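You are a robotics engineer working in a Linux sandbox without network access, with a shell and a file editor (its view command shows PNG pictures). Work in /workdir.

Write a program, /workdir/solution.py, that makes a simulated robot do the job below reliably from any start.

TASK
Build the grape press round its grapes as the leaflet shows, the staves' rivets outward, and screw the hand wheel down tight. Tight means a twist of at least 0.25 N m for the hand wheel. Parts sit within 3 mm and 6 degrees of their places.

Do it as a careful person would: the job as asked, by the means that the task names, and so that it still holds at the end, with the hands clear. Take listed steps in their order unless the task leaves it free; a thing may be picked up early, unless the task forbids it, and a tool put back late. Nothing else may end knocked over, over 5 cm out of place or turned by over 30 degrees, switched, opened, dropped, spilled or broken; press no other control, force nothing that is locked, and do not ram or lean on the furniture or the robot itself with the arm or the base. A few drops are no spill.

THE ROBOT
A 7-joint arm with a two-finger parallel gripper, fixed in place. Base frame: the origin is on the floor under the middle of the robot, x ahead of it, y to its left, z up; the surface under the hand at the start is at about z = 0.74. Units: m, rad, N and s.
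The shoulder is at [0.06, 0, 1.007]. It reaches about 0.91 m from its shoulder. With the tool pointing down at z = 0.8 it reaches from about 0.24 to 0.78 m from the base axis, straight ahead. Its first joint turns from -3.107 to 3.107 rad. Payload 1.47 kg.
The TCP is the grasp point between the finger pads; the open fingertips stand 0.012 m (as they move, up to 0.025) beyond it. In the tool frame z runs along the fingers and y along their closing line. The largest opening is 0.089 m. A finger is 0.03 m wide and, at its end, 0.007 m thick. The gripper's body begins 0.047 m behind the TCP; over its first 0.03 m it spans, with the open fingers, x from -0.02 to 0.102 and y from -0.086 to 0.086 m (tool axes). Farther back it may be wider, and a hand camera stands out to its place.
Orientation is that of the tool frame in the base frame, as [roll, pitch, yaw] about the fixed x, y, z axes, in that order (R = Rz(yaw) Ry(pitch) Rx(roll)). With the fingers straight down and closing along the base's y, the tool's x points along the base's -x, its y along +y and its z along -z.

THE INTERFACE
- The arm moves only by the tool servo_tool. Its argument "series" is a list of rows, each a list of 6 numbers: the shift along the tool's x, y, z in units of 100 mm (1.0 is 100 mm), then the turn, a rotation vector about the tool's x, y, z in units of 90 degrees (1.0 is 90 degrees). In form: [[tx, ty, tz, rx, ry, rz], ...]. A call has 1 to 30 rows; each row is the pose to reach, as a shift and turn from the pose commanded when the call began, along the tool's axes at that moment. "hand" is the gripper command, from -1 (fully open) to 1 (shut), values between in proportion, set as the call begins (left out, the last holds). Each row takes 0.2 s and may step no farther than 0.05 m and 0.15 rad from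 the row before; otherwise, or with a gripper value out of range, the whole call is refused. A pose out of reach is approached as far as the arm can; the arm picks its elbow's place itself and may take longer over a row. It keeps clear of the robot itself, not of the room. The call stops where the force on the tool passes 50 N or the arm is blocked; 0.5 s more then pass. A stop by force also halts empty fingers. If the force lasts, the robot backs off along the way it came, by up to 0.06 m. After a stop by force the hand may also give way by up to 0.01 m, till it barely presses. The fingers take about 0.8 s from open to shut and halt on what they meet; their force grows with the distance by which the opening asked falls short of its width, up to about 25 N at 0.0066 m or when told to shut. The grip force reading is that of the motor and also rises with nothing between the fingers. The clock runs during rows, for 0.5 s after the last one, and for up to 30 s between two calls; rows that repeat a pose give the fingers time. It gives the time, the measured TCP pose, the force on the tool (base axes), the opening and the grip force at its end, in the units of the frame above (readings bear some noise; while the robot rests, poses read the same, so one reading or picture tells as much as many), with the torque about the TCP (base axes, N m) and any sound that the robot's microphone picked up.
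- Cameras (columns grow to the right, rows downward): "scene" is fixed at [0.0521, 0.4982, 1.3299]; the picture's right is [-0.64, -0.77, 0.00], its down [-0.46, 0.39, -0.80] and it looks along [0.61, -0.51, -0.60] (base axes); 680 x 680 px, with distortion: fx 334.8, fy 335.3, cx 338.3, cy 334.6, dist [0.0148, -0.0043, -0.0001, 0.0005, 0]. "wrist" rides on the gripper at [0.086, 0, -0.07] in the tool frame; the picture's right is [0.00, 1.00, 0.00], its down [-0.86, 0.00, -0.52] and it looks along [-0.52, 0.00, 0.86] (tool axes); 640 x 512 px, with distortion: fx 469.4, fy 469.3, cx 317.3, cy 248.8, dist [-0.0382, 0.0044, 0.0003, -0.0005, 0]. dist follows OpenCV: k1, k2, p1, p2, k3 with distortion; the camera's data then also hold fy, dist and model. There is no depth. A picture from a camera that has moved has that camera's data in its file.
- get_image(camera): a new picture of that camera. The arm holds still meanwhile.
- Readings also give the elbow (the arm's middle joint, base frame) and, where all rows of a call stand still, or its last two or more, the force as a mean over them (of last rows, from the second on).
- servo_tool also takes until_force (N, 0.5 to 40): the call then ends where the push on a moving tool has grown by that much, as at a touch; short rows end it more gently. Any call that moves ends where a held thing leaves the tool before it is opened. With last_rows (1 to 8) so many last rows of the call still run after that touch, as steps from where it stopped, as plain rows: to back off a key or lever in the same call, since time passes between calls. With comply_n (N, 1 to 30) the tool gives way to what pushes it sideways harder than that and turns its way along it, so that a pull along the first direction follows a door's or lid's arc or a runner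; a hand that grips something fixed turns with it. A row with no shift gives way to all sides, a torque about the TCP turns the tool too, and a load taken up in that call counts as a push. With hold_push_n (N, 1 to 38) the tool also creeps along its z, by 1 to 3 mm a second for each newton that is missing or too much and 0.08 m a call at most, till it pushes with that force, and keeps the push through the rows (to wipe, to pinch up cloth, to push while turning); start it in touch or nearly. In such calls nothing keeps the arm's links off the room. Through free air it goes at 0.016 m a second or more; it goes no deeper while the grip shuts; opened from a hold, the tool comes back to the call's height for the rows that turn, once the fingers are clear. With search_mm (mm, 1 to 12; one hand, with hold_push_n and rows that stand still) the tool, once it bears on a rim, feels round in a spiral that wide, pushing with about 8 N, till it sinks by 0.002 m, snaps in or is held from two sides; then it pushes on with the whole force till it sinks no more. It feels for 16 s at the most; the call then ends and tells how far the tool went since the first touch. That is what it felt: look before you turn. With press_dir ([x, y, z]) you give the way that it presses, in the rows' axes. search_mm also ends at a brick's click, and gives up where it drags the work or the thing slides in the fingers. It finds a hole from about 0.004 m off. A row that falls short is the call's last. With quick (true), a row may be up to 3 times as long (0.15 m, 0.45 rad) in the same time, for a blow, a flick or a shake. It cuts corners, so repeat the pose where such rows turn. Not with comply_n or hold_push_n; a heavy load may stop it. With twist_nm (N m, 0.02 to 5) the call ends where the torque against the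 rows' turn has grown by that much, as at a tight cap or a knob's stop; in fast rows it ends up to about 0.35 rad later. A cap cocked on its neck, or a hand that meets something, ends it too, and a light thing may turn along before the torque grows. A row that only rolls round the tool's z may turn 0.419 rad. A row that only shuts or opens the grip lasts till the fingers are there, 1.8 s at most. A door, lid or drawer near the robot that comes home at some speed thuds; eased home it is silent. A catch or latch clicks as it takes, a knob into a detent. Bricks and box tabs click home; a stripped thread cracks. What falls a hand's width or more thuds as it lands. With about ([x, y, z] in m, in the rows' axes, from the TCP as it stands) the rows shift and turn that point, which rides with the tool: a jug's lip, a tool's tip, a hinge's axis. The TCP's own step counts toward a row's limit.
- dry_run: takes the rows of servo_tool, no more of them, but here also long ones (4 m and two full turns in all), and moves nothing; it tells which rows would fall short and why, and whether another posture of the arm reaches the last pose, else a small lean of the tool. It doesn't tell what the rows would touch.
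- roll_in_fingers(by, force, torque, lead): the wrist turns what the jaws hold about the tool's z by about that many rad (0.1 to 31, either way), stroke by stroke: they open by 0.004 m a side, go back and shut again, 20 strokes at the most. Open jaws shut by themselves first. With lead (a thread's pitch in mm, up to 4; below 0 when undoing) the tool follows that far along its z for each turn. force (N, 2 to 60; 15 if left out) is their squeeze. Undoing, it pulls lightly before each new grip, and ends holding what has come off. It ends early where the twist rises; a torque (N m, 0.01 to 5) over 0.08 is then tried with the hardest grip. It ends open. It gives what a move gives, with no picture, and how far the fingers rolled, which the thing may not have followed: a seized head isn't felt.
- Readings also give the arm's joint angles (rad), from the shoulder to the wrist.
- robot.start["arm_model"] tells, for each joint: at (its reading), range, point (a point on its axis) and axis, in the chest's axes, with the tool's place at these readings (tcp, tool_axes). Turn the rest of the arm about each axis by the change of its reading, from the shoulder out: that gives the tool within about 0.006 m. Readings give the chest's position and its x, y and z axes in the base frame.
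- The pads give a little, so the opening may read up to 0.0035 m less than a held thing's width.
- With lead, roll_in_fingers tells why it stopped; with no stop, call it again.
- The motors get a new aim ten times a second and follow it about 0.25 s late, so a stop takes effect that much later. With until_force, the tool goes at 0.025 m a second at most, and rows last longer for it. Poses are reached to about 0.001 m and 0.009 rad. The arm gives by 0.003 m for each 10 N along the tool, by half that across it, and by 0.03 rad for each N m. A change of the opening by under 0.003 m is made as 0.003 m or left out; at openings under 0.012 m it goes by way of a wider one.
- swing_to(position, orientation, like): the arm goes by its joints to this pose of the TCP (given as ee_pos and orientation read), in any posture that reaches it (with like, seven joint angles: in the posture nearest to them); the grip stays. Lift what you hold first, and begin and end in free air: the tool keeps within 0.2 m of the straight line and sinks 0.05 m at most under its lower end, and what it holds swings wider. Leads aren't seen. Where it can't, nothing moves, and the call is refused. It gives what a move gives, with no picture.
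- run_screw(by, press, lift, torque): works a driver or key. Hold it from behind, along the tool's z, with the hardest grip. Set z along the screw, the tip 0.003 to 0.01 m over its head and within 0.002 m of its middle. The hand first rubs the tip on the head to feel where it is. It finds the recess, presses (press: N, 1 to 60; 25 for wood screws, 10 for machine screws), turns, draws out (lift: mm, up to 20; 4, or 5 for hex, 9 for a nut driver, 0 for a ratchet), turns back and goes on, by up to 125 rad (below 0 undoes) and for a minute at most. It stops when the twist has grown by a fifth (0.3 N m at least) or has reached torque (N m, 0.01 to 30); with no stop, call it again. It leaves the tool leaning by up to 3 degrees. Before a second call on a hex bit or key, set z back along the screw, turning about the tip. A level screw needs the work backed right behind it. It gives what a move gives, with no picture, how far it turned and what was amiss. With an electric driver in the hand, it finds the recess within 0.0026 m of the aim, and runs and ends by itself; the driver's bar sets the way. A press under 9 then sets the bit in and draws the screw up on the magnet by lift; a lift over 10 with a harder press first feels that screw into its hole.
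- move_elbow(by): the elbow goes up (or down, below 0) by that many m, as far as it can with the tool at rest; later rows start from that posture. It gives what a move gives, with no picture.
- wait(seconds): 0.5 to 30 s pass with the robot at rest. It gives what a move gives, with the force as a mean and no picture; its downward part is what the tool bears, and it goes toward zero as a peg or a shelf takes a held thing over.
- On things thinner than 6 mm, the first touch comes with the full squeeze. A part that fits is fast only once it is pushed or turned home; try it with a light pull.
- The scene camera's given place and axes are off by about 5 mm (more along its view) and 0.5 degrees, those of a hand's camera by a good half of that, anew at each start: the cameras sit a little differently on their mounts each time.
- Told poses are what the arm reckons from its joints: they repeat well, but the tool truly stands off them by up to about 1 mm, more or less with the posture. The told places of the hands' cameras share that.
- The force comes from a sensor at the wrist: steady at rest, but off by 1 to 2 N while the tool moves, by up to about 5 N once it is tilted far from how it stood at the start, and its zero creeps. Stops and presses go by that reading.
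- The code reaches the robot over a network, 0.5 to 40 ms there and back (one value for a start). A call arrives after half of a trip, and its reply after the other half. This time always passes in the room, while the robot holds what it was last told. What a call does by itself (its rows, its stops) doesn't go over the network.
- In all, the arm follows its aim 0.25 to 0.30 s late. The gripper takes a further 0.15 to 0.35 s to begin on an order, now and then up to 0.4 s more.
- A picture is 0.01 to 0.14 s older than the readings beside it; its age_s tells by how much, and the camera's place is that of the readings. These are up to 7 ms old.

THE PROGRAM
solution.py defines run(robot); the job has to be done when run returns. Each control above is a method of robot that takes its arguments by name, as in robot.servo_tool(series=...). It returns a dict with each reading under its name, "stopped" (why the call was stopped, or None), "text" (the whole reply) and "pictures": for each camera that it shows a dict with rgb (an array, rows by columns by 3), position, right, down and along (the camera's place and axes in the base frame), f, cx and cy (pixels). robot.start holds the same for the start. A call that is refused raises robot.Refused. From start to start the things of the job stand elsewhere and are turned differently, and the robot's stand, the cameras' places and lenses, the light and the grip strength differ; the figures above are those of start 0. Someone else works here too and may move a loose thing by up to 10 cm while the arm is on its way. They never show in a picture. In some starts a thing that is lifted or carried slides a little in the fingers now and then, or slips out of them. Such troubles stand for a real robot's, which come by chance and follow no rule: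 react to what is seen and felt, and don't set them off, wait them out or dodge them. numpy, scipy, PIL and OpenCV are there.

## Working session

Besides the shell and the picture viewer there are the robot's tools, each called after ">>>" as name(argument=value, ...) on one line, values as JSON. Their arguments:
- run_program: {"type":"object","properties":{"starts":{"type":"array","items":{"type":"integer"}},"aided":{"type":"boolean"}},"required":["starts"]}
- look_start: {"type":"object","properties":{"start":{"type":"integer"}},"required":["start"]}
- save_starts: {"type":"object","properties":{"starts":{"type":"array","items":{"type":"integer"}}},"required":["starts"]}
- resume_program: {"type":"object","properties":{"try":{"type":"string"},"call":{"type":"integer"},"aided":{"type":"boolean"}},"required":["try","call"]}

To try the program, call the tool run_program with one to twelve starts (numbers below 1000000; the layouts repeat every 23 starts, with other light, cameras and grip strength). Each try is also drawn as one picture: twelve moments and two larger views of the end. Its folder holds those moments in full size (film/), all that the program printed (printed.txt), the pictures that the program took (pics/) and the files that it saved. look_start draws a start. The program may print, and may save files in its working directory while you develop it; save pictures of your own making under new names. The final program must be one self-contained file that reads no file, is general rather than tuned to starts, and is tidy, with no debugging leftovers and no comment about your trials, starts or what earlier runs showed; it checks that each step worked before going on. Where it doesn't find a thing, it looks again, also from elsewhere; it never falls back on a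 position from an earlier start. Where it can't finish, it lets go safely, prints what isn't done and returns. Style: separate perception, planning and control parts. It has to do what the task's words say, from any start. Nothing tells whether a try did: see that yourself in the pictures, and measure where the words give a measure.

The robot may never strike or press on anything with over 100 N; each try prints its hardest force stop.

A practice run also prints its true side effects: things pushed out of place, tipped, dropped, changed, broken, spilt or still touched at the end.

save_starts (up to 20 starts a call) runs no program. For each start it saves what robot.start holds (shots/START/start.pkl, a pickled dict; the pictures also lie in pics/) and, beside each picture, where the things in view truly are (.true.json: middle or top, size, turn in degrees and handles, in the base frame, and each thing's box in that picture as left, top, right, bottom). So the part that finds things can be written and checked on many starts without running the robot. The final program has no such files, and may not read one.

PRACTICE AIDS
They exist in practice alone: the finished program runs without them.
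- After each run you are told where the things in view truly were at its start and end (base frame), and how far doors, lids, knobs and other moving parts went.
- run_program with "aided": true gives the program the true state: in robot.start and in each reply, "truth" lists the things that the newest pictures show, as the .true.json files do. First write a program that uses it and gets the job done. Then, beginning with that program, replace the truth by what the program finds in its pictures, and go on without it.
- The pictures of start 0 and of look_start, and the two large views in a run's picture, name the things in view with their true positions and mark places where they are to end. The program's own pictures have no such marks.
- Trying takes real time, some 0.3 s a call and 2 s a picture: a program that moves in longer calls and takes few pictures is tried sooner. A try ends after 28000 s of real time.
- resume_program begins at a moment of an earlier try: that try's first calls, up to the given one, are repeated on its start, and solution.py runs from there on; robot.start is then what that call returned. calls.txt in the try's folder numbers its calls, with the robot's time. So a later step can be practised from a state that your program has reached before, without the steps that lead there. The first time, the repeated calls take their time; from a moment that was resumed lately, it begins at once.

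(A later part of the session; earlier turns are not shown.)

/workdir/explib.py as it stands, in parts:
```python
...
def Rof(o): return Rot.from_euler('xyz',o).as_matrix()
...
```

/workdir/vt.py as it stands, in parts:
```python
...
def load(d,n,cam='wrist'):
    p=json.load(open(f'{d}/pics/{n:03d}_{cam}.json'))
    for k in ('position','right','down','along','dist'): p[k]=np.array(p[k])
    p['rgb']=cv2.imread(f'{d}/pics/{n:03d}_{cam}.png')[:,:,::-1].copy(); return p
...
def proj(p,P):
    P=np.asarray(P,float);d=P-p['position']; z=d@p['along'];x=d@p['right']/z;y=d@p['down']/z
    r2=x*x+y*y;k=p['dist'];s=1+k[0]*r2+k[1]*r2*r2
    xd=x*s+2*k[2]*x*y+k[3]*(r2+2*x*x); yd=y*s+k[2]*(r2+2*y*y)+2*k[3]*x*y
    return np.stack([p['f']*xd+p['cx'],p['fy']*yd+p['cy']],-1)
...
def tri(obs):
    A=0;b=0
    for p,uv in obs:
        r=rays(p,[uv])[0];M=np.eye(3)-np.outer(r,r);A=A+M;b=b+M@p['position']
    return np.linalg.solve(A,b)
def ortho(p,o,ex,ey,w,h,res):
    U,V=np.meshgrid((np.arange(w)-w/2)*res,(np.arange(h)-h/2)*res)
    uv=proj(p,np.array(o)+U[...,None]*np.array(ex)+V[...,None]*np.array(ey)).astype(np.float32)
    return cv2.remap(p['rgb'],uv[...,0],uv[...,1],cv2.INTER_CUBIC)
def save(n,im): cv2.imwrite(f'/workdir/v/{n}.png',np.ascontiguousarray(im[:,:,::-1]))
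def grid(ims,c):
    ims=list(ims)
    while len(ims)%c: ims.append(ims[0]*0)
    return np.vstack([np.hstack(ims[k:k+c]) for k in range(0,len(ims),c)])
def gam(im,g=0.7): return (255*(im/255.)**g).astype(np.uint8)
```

View /workdir/v/a.png

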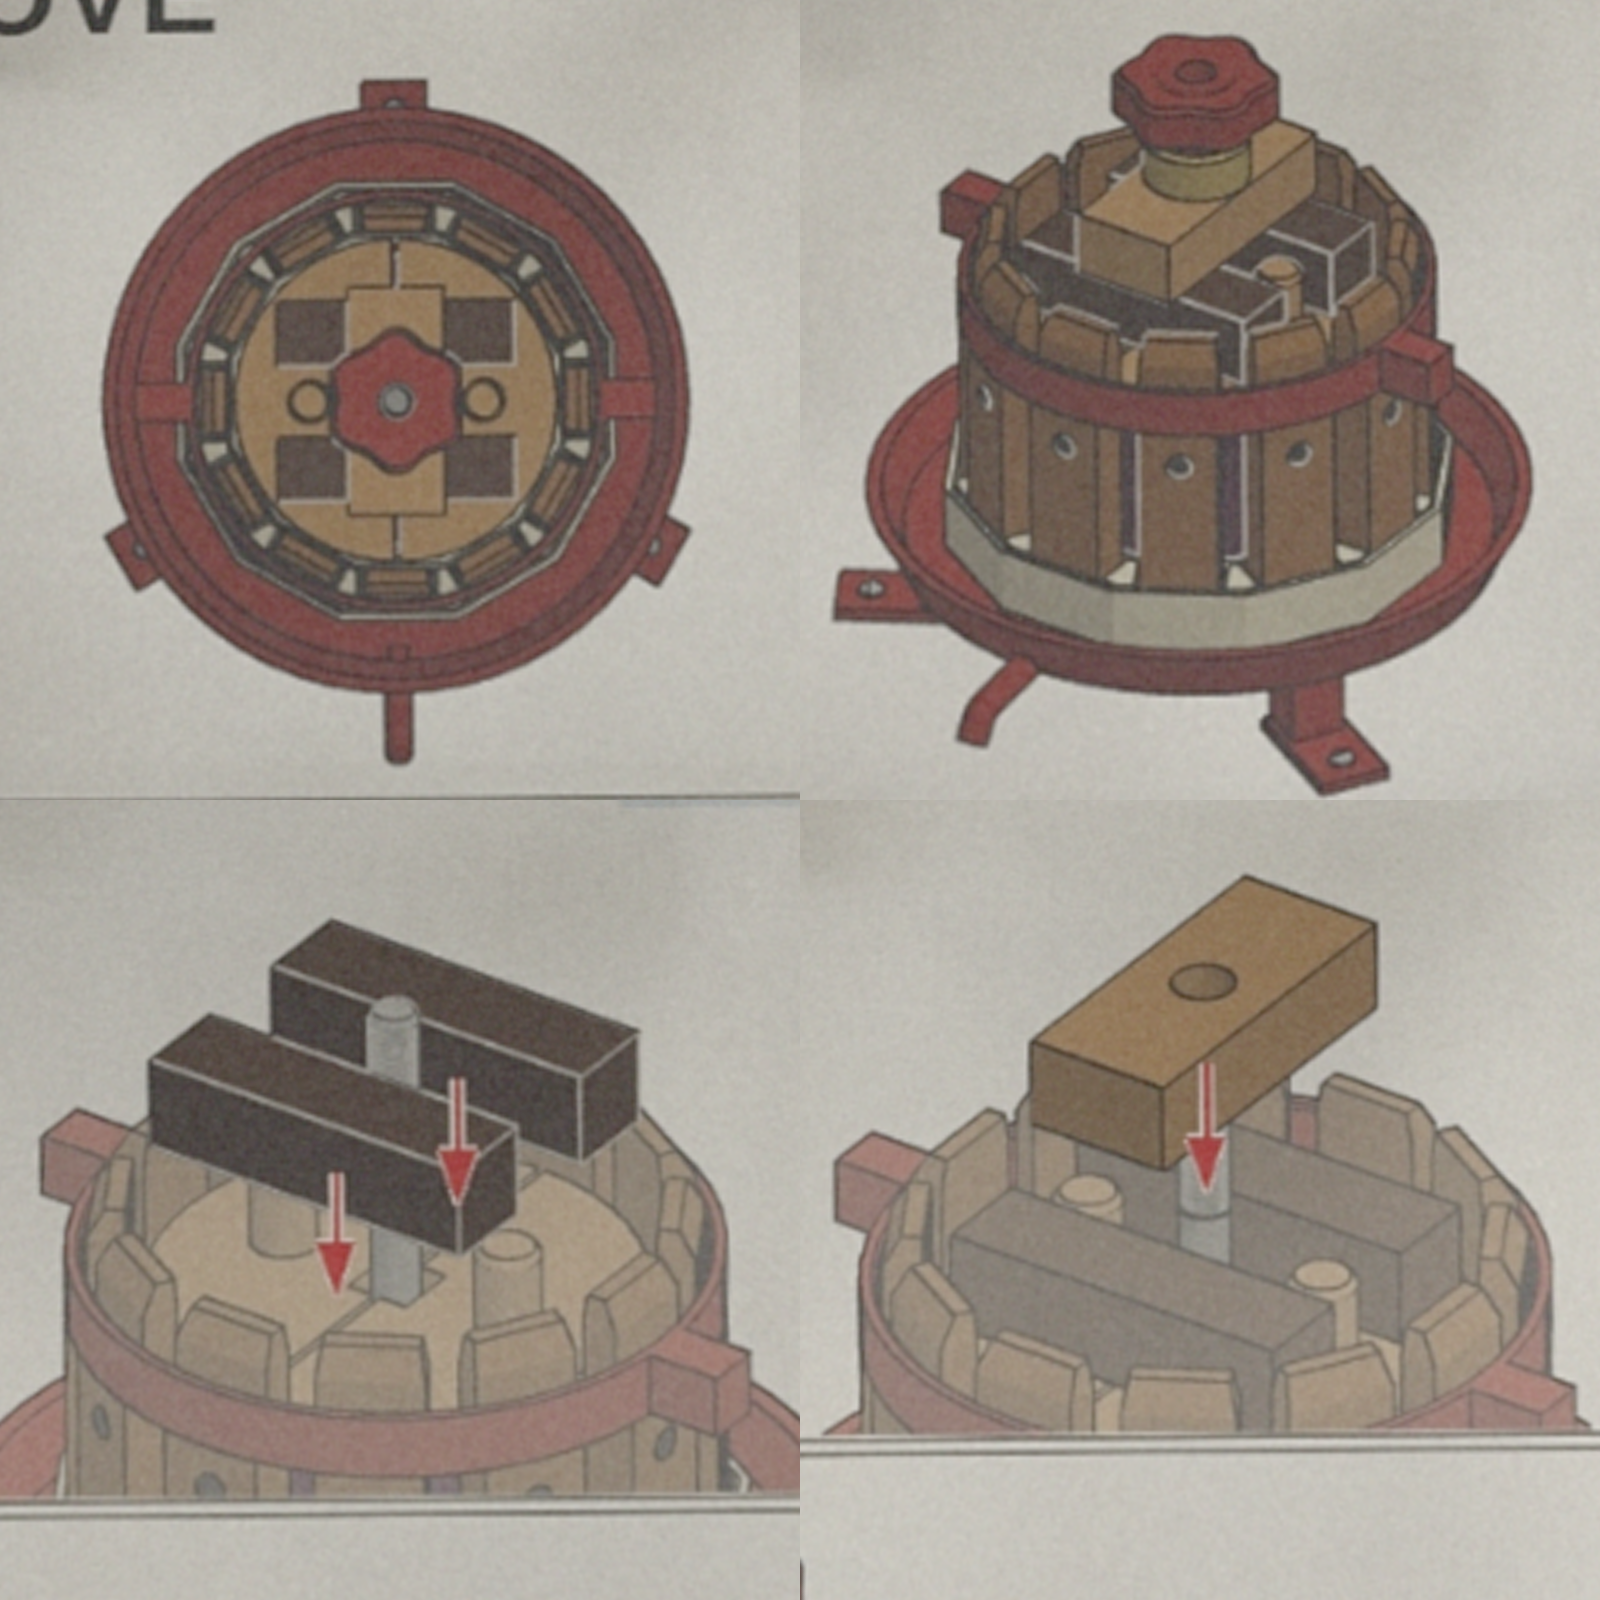

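View /workdir/v/b.png

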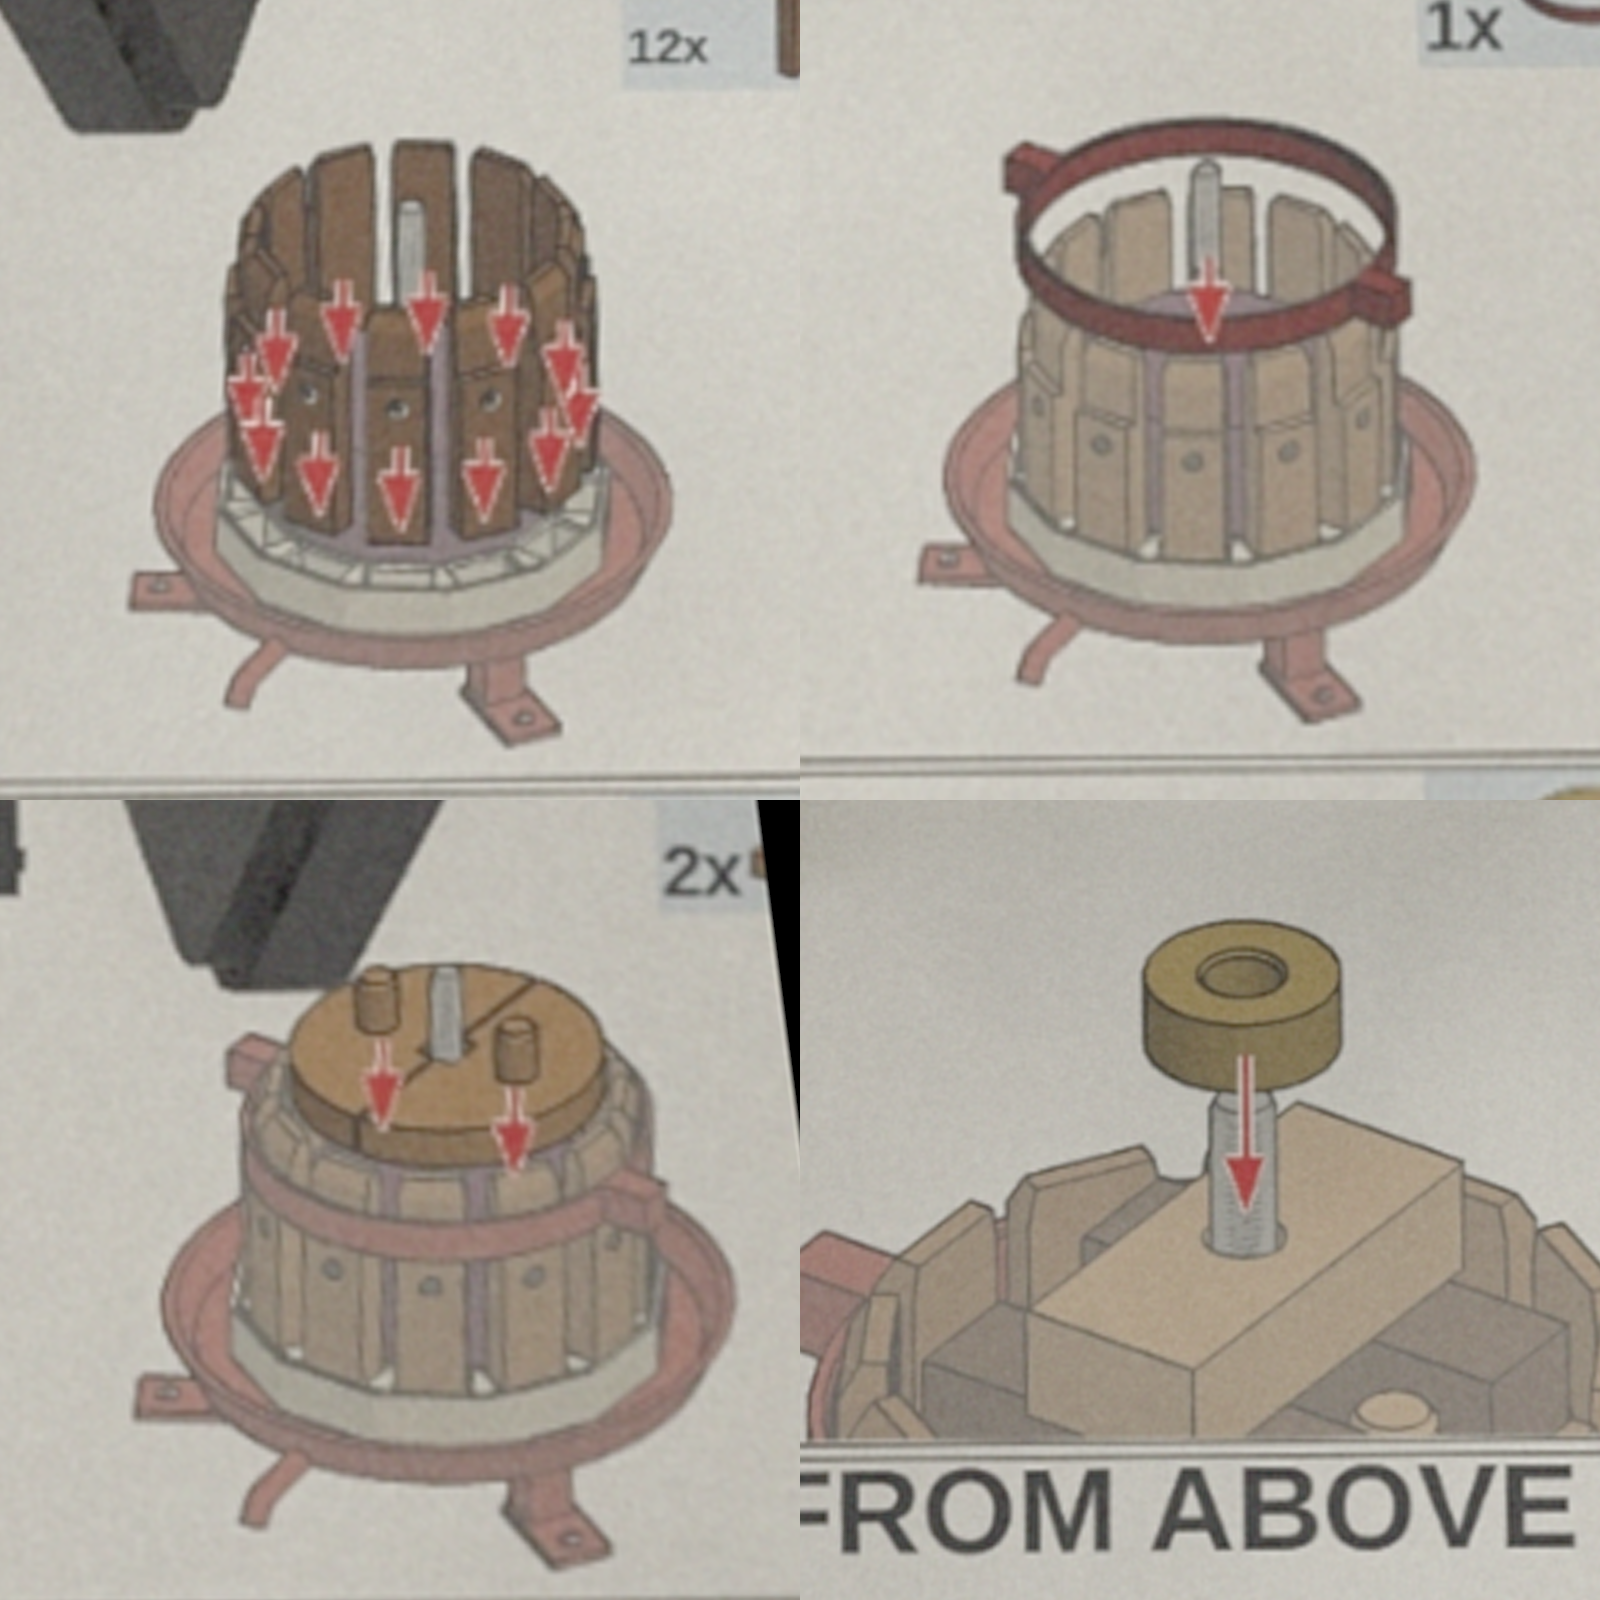

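```bash
cd /workdir
python3 - <<'E'
from vt import *
d='runs/004_start0'
c=lambda n,x0,y0:cv2.resize(gam(load(d,n)['rgb'][y0:y0+256,x0:x0+320]),None,fx=2,fy=2,interpolation=cv2.INTER_CUBIC)
save('a',grid([gam(load(d,n)['rgb']) for n in (63,84,90,95)]+[c(105,160,120),c(110,160,120),c(134,160,120),c(139,160,120),c(154,160,120)],3))
E
```

```text
(no output)
```

View /workdir/v/a.png

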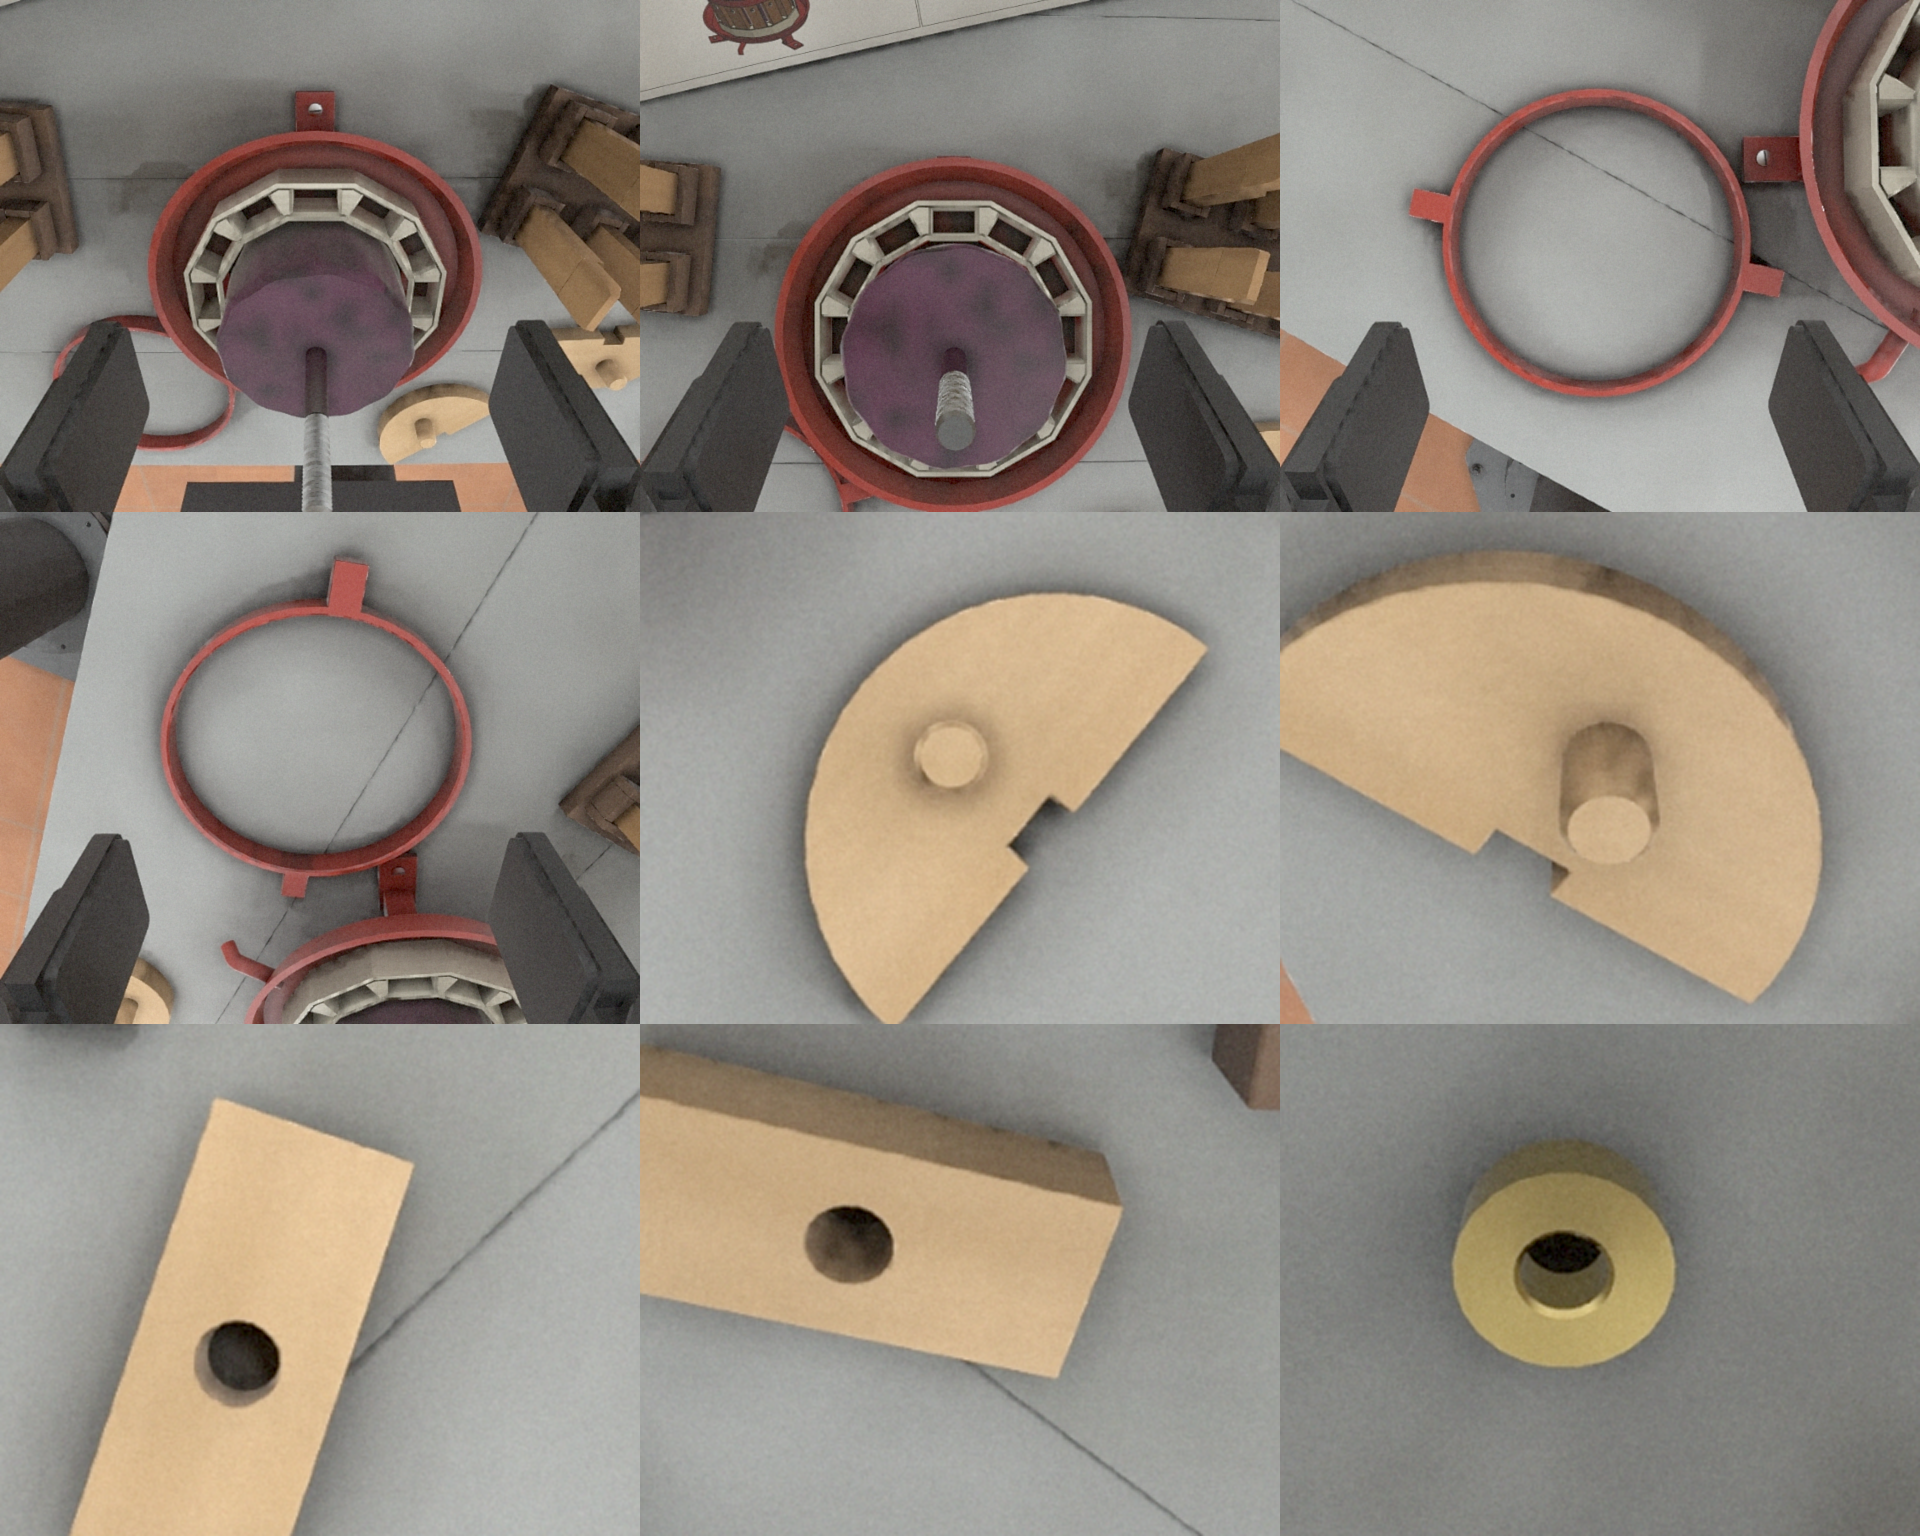

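```bash
cd /workdir; python3 - <<'E'
import pickle,numpy as np
from explib import *
np.set_printoptions(precision=4,suppress=True,linewidth=150)
for i in range(8):
    s=pickle.load(open(f'shots/{i}/start.pkl','rb'));w=s['pictures']['wrist'];R=Rof(s['orientation'])
    print(i,R.T@(w['position']-s['ee_pos']),R.T@w['right'],R.T@w['along'],s['pictures']['scene']['f'])
from vt import *
d='runs/004_start0'
im=lambda n,z,res=0.00025:gam(ortho(load(d,n),[0.605,0.05,z],[0,-1,0],[-1,0,0],900,900,res))
save('a',grid([im(84,0.805),cv2.resize(gam(load('runs/003_start0',27)['rgb'][::-1,::-1])[212:512,170:470],(900,900),interpolation=cv2.INTER_CUBIC)],2))
E
```

```text
0 [ 0.0861 -0.0004 -0.0706] [0.002  1.     0.0009] [-0.517   0.0002  0.856 ] 334.8
1 [ 0.0856  0.0001 -0.0703] [0.002  1.     0.0004] [-0.5166  0.0007  0.8563] 253.1
2 [ 0.0857  0.     -0.0704] [-0.0003  1.      0.0011] [-0.5171 -0.0011  0.8559] 298.1
3 [ 0.0868  0.0005 -0.0708] [0.0012 1.     0.0009] [-0.5166 -0.0002  0.8562] 333.9
4 [ 0.0867 -0.0004 -0.0709] [-0.0014  1.      0.0017] [-0.5153 -0.0022  0.8571] 237.5
5 [ 0.0858 -0.0004 -0.0707] [-0.0003  1.      0.0015] [-0.5148 -0.0015  0.8573] 323.8
6 [ 0.0865  0.0009 -0.0706] [0.0009 1.     0.0023] [-0.5176 -0.0015  0.8557] 278.1
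7 [ 0.0857  0.0007 -0.0706] [ 0.0002  1.     -0.0012] [-0.5173  0.0012  0.8558] 281.9
```

View /workdir/v/a.png

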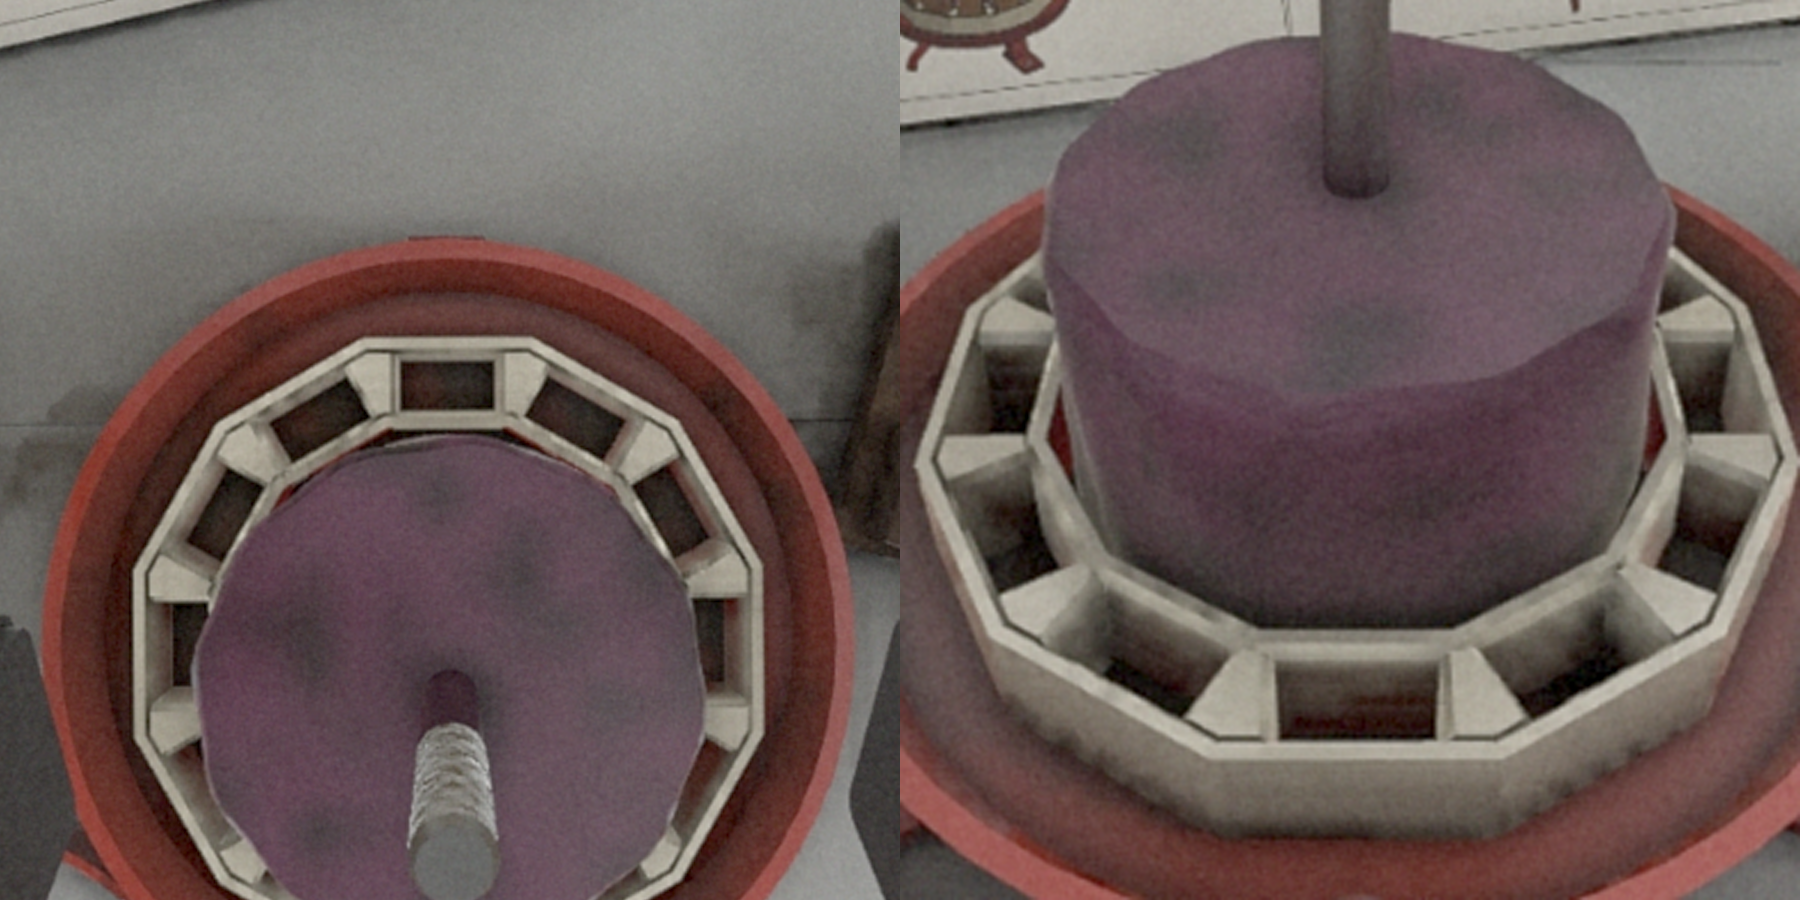

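```bash
cd /workdir; cat > src/a_geometry.py <<'E'
"""Builds the grape press: staves, hoop, half plates, blocks, washer and hand wheel."""
import cv2
import numpy as np
from scipy.optimize import least_squares
from scipy.spatial import ConvexHull
from scipy.spatial.transform import Rotation

MM = 0.001
UP = np.array([0.0, 0.0, 1.0])


# ======================================================================================
# Geometry
# ======================================================================================

def turn(vector):
    return Rotation.from_rotvec(vector).as_matrix()


def turn_vector(matrix):
    return Rotation.from_matrix(matrix).as_rotvec()


def wrap(angle, period=2 * np.pi):
    return (angle + period / 2) % period - period / 2


def heading(angle):
    return np.array([np.cos(angle), np.sin(angle), 0.0])


def unit(vectors):
    return vectors / np.maximum(np.linalg.norm(vectors, axis=-1, keepdims=True), 1e-12)


class Pose:
    """A rigid transform: axes R (as columns) and origin p."""

    def __init__(self, p=(0, 0, 0), R=None):
        self.p = np.array(p, float)
        self.R = np.eye(3) if R is None else np.array(R, float)

    @staticmethod
    def flat(x, y, z, yaw=0.0):
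        return Pose((x, y, z), turn(UP * yaw))

    @staticmethod
    def twist(six):
        return Pose(six[:3], turn(six[3:]))

    def __mul__(self, other):
        return Pose(self.R @ other.p + self.p, self.R @ other.R)

    def __call__(self, points):
        return np.asarray(points, float) @ self.R.T + self.p

    def inverse(self):
        return Pose(-self.R.T @ self.p, self.R.T)

    def shifted(self, shift):
        return Pose(self.p + shift, self.R)

    def raised(self, height):
        return self.shifted(UP * height)

    @property
    def yaw(self):
        return float(np.arctan2(self.R[1, 0], self.R[0, 0]))

    @property
    def tilt(self):
        return float(np.arccos(min(1.0, abs(self.R[2, 2]))))


def circle(radius, count=36, centre=(0, 0), phase=0.0):
    angles = phase + np.arange(count) * 2 * np.pi / count
    return np.column_stack([np.cos(angles), np.sin(angles)]) * radius + centre


def rectangle(x0, x1, y0, y1):
    return np.array([[x0, y0], [x1, y0], [x1, y1], [x0, y1]], float)


def extrude(outline, z0, z1):
    return np.vstack([np.column_stack([outline, np.full(len(outline), z)]) for z in (z0, z1)])


class Solid:
    """A convex body, given by its corners."""

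    def __init__(self, corners):
        hull = ConvexHull(corners)
        self.corners = np.asarray(corners, float)[hull.vertices]
        _, first = np.unique(hull.equations.round(5), axis=0, return_index=True)
        self.planes = hull.equations[first]

    def distance(self, points):
        """Distance to the farthest face plane; negative inside."""
        return (points @ self.planes[:, :3].T + self.planes[:, 3]).max(axis=-1)

    def hides(self, points, eye, margin):
        """Whether the sight lines from eye to points cross the body, grown by margin."""
        at_eye = self.planes[:, :3] @ eye + self.planes[:, 3] - margin
        slope = (points - eye) @ self.planes[:, :3].T
        crossing = -at_eye / np.where(np.abs(slope) < 1e-12, 1e-12, slope)
        enter = np.where(slope < 0, crossing, 0.0).max(axis=1)
        leave = np.where(slope >= 0, crossing, 1.0).min(axis=1)
        return enter < np.minimum(leave, 1.0)


class Shape:
    """A part in its own frame: convex bodies, and points along its edges."""

    def __init__(self):
        self.solids = []
        self.edges = np.zeros((0, 4, 3))      # point, direction, normals of the two faces
        self.rounded = np.zeros(0, bool)      # edges that show only as outline

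    def add_edge(self, a, b, normal_a, normal_b, rounded=False, spacing=3 * MM):
        a, b = np.array(a, float), np.array(b, float)
        count = max(1, int(np.linalg.norm(b - a) / spacing))
        rows = [[a + (b - a) * (k + 0.5) / count, unit(b - a), normal_a, normal_b]
                for k in range(count)]
        self.edges = np.concatenate([self.edges, np.array(rows, float)])
        self.rounded = np.concatenate([self.rounded, np.full(count, rounded)])

    def add_rim(self, outline, z, facing=1, closed=True):
        """The edge of a level face; the outline runs anticlockwise round the material."""
        pairs = list(zip(outline, np.roll(outline, -1, axis=0)))
        for a, b in pairs if closed else pairs[:-1]:
            self.add_edge([*a, z], [*b, z], UP * facing, unit(np.cross([*(b - a), 0], UP)))

    def add_sides(self, outline, z0, z1):
        """The upright edges between two rims."""
        steps = np.roll(outline, -1, axis=0) - outline
        normals = unit(np.column_stack([steps[:, 1], -steps[:, 0], np.zeros(len(steps))]))
        for k, corner in enumerate(outline):
            self.add_edge([*corner, z0], [*corner, z1], normals[k - 1], normals[k],
                          rounded=normals[k - 1] @ normals[k] > 0.7)

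    def add_body(self, outline, z0, z1):
        self.solids.append(Solid(extrude(outline, z0, z1)))

    def add_prism(self, outline, z0, z1, foot=True):
        self.add_body(outline, z0, z1)
        self.add_rim(outline, z1)
        self.add_sides(outline, z0, z1)
        if foot:
            self.add_rim(outline, z0, facing=-1)
        return self

    @property
    def corners(self):
        return np.vstack([solid.corners for solid in self.solids])

    def hides(self, points, eye, margin):
        hidden = np.zeros(len(points), bool)
        for solid in self.solids:
            hidden |= solid.hides(points, eye, margin)
        return hidden

    def distance(self, points):
        return np.min([solid.distance(points) for solid in self.solids], axis=0)
E
cat > meas.py <<'E'
from vt import *
exec(open('/workdir/src/a_geometry.py').read())
def cam(p,m):
    R=Rotation.from_matrix(np.column_stack([p['right'],p['down'],p['along']])).as_matrix()
    q=dict(p);q['position']=p['position']+R@m[:3];R=R@turn(m[3:]);q['right'],q['down'],q['along']=R.T;return q
def feat(p):
    if 'F' not in p:
        a=p['rgb'].astype(np.float32);p['F']=cv2.GaussianBlur(a,(0,0),0.6)
    return p['F']
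def search(p,uv,n,reach,sign=None):
    s=np.arange(-reach-1,reach+1.01,0.5);t=np.stack([-n[:,1],n[:,0]],1)
    pr=0
    for k in (-1.5,0,1.5):
        g=(uv[:,None]+s[None,:,None]*n[:,None]+k*t[:,None]).astype(np.float32)
        pr=pr+cv2.remap(feat(p),g[...,0],g[...,1],cv2.INTER_LINEAR)/3
    g=np.linalg.norm(pr[:,2:]-pr[:,:-2],axis=2);s=s[1:-1]
    pk=(g[:,1:-1]>=g[:,2:])&(g[:,1:-1]>g[:,:-2])
    sc=np.where(pk,g[:,1:-1]*np.exp(-0.5*(s[1:-1]/reach)**2),0);i=sc.argmax(1)+1;r=np.arange(len(i))
    a,b,c=g[r,i-1],g[r,i],g[r,i+1]
    return s[i]+0.25*(a-c)/np.minimum(a-2*b+c,-1e-6),np.where(sc.max(1)>0,b,0)
def fingermask(uv): return (uv[:,1]>310)&((uv[:,0]<160)|(uv[:,0]>480))
def mfit(pics,curves,x0,m0=np.zeros(6),freem=False,reaches=(12,8,5,3,2,2),vis=None,name='a',zoom=2,free=None,show=None):
    """curves(x)-> list of (N,3) polylines (dense). vis(x,k,P,eye)->mask"""
    x=np.r_[x0,m0];nx=len(x0);fr=np.array((list(range(nx)) if free is None else list(free))+(list(range(nx,nx+6)) if freem else []))
    def pts(x):
        C=curves(x[:nx]);return np.vstack([(c[1:]+c[:-1])/2 for c in C]),np.vstack([unit(np.diff(c,axis=0)) for c in C]),np.concatenate([np.full(len(c)-1,k) for k,c in enumerate(C)])
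    for reach in reaches:
        P,T,K=pts(x);obs=[]
        for p in pics:
            q=cam(p,x[nx:]);uv=proj(q,P);t=unit(proj(q,P+T*1e-4)-uv);n=np.stack([t[:,1],-t[:,0]],1)
            ok=(uv>4).all(1)&(uv[:,0]<635)&(uv[:,1]<507)&~fingermask(uv)
            if vis: ok&=vis(x[:nx],K,P,T,q['position'])
            i=np.nonzero(ok)[0]
            if len(i)==0: obs.append((i,uv[i],n[i]));continue
            s,g=search(p,uv[i],n[i],reach);k=g>5;i=i[k];obs.append((i,uv[i]+n[i]*s[k,None],n[i]))
        def res(z):
            y=x.copy();y[fr]=z;P=pts(y)[0]
            return np.concatenate([((proj(cam(p,y[nx:]),P[i])-e)*n).sum(1) for p,(i,e,n) in zip(pics,obs)]+[y[nx:nx+3]/0.01,y[nx+3:]/0.02])
        r=least_squares(res,x[fr],loss='cauchy',f_scale=max(0.5,reach/5),x_scale=0.001);x[fr]=r.x
    print('n',len(r.fun),'mad',np.median(np.abs(r.fun)).round(3),'x(mm)',(x[:nx]*1000).round(2),'mount',(x[nx:]*1000).round(2))
    ims=[];P=pts(x)[0]
    for p,(i,e,n) in list(zip(pics,obs))[:show]:
        im=cv2.resize(gam(p['rgb']),None,fx=zoom,fy=zoom,interpolation=cv2.INTER_CUBIC);uv=(proj(cam(p,x[nx:]),P)+0.5)*zoom-0.5
        for u in uv[i]: cv2.circle(im,tuple(int(round(a)) for a in u),1,(0,255,0),-1)
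        c=uv.mean(0).astype(int);x0=int(np.clip(c[0]-320,0,im.shape[1]-640));y0=int(np.clip(c[1]-320,0,im.shape[0]-640));ims.append(im[y0:y0+640,x0:x0+640])
    save(name,grid(ims,min(3,len(ims))))
    return x[:nx],x[nx:]
def loop(o,z,per=1):
    o=np.vstack([o,o[:1]]);t=np.arange((len(o)-1)*per+1)/per
    return np.column_stack([np.interp(t,np.arange(len(o)),o[:,0]),np.interp(t,np.arange(len(o)),o[:,1]),t*0+z])
E
python3 - <<'E'
from meas import *
d='runs/004_start0'
pics=[load(d,n) for n in (63,84,70,77,65,67,72,75,79,82)]+[load('runs/003_start0',n) for n in (23,27)]
a,b=load('runs/003_start0',23),load('runs/003_start0',27)
print('spindle top',tri([(a,(639-322,511-349)),(b,(639-(961-640),511-98)),(pics[1],(315,430))]))
print('grape top',tri([(b,(639-(962-640),511-271)),(pics[0],(316,353))]))
print('ring corner',tri([(b,(639-(170+(1213-900)/3),511-(212+758/3))),(a,(639-291,511-464))]))
print('tray',tri([(a,(639-169,511-345)),(b,(639-(774-640),511-385))]))
E
```

```text
spindle top [0.5498 0.0492 0.932 ]
grape top [0.5513 0.0492 0.8426]
ring corner [0.4672 0.0691 0.7983]
tray [0.5421 0.163  0.763 ]
```

```bash
cd /workdir; python3 - <<'E'
from meas import *
d='runs/004_start0'
pics=[load(d,n) for n in (63,84,70,77,65,67,72,75,79,82)]+[load('runs/003_start0',n) for n in (23,27)]
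def curves(x):
    cx,cy,yaw,ra,rz,tr,tz,sr,sz,tri_=x;T=Pose.flat(cx,cy,0,yaw)
    return [T(loop(circle(ra/np.cos(np.pi/12),12,phase=np.pi/12),rz,8)),T(loop(circle(tr,72),tz)),T(loop(circle(sr,16),sz)),T(loop(circle(tri_,72),tz))]
def vis(x,K,P,T,eye):
    g=Solid(extrude(circle(0.06,24,x[:2]),0.78,0.846)); r=Solid(extrude(circle(0.085,24,x[:2]),0.78,0.80))
    return (K==2)|~(g.hides(P,eye,0)|((K!=0)&r.hides(P,eye,0)))
x,m=mfit(pics,curves,[0.551,0.049,0,0.0807,0.798,0.1084,0.785,0.005,0.932,0.104],vis=vis,show=6,free=[0,1,2,4,6,8],freem=True)
x,m=mfit(pics,curves,x,m,vis=vis,show=3,freem=True,reaches=(4,3,2,2,1.5))
np.save('m0.npy',m)
E
```

```text
n 2084 mad 0.617 x(mm) [549.64  48.67  10.94  80.7  801.9  108.4  790.93   5.   939.23 104.  ] mount [-2.5   2.65 -4.12 -1.7  11.66 -5.47]
n 1995 mad 0.307 x(mm) [550.89  48.73   8.95  78.4  804.13 106.3  791.46   4.94 936.29 101.26] mount [-2.3   2.46  2.12 -2.52 11.07 -4.23]
```

View /workdir/v/a.png

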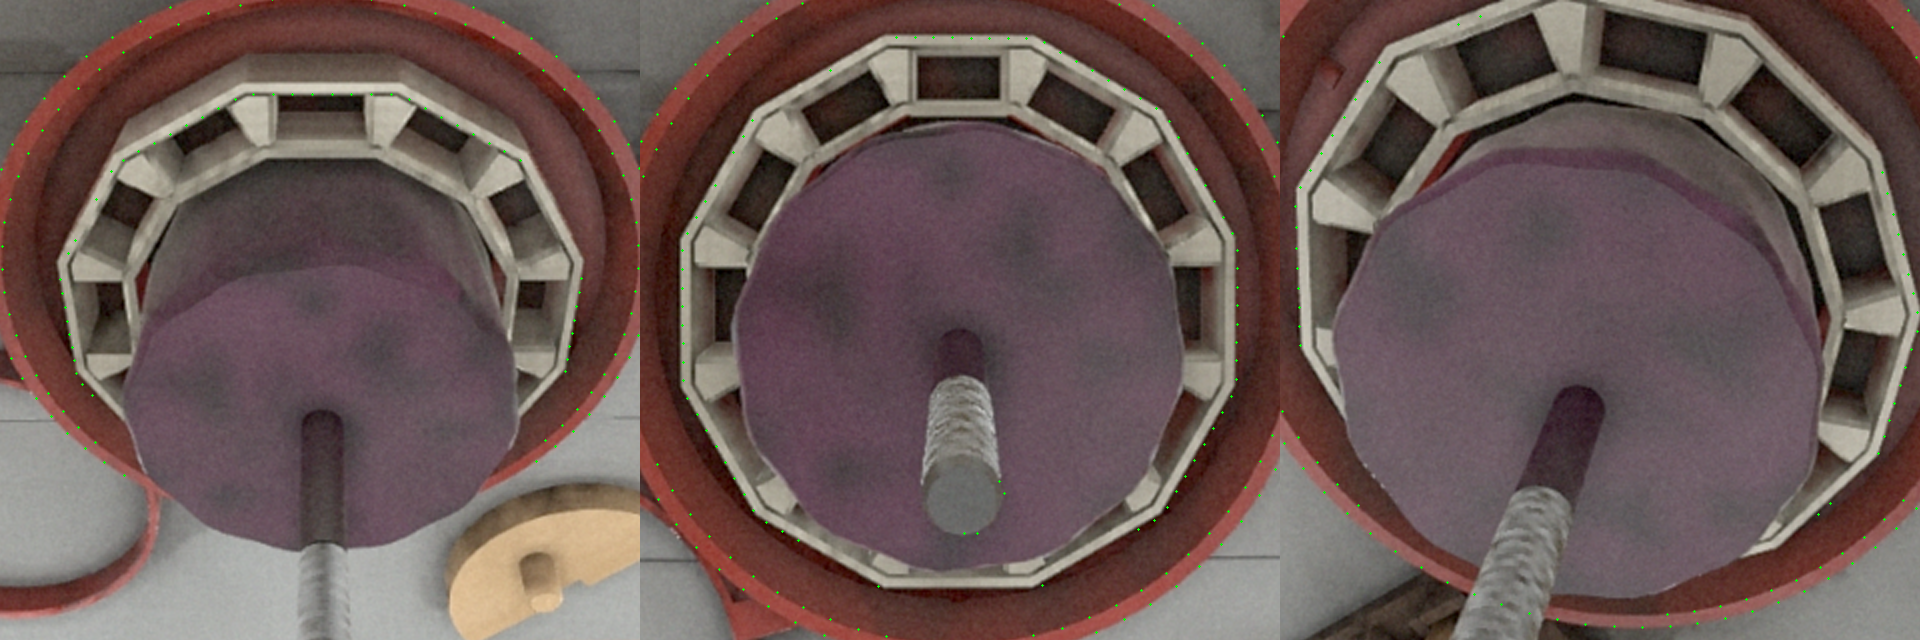

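```bash
cd /workdir; python3 - <<'E'
s=open('meas.py').read()
s=s.replace("g=np.linalg.norm(pr[:,2:]-pr[:,:-2],axis=2);s=s[1:-1]","""d=pr[:,2:]-pr[:,:-2];g=np.linalg.norm(d,axis=2);s=s[1:-1]
    if sign is not None:
        ch=(pr[...,0]-pr[...,1:].min(2))/(pr.sum(2)+30);dc=ch[:,2:]-ch[:,:-2];dl=d.sum(2);k=sign[:,None]
        good=np.where(k==1,dl>0,np.where(k==-1,dl<0,np.where(k==2,dc>0.004,np.where(k==-2,dc<-0.004,True))))
    else: good=g>-1""")
s=s.replace("pk=(g[:,1:-1]>=g[:,2:])&","pk=good[:,1:-1]&(g[:,1:-1]>=g[:,2:])&")
s=s.replace("show=None):","show=None,cue=None):").replace("s,g=search(p,uv[i],n[i],reach)","s,g=search(p,uv[i],n[i],reach,None if cue is None else cue(x[:nx],K,P,T,q['position'])[i])")
s+='''
def facing(P,T,eye): return (np.cross(T,UP)*(eye-P)).sum(1)>0
def topcue(x,K,P,T,eye): return np.where(facing(P,T,eye),1,2)
'''
open('meas.py','w').write(s)
E
python3 - <<'E'
from meas import *
d='runs/004_start0'
pics=[load(d,n) for n in (63,84,70,77,65,67,72,75,79,82)]+[load('runs/003_start0',n) for n in (23,27)]
def curves(x):
    cx,cy,yaw,ra,rz,tr,tz,sr,sz,tri_,ri,rzi=x;T=Pose.flat(cx,cy,0,yaw)
    return [T(loop(circle(ra/np.cos(np.pi/12),12,phase=np.pi/12),rz,8)),T(loop(circle(tr,72),tz)),T(loop(circle(sr,16),sz)),T(loop(circle(tri_,72),tz)),T(loop(circle(ri/np.cos(np.pi/12),12,phase=np.pi/12),rzi,8))]
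def vis(x,K,P,T,eye):
    g=Solid(extrude(circle(0.056,24,x[:2]),0.78,0.847)); r=Solid(extrude(circle(0.085,24,x[:2]),0.78,0.806))
    g2=Solid(extrude(circle(0.052,24,x[:2]),0.78,0.847))
    return np.where(K==4,~g2.hides(P,eye,0),(K==2)|~(g.hides(P,eye,0)|((K!=0)&r.hides(P,eye,0))))
def cue(x,K,P,T,eye): return np.choose(K,[1,topcue(x,K,P,T,eye),0,-1,-1])
m=np.array([-2.3,2.46,2.12,-2.52,11.07,-4.23])*MM
x,m=mfit(pics,curves,[0.551,0.049,0.009,0.0785,0.804,0.1063,0.7915,0.005,0.936,0.101,0.056,0.804],m,vis=vis,cue=cue,show=6,freem=True,reaches=(8,6,4,3,2,2,1.5))
np.save('m0.npy',m)
E
```

```text
n 2699 mad 0.26 x(mm) [550.98  48.78   9.82  79.6  799.43 106.12 791.48   4.93 936.03 101.08  56.92 799.31] mount [-2.18  2.38  2.6  -2.7  10.64 -3.57]
```

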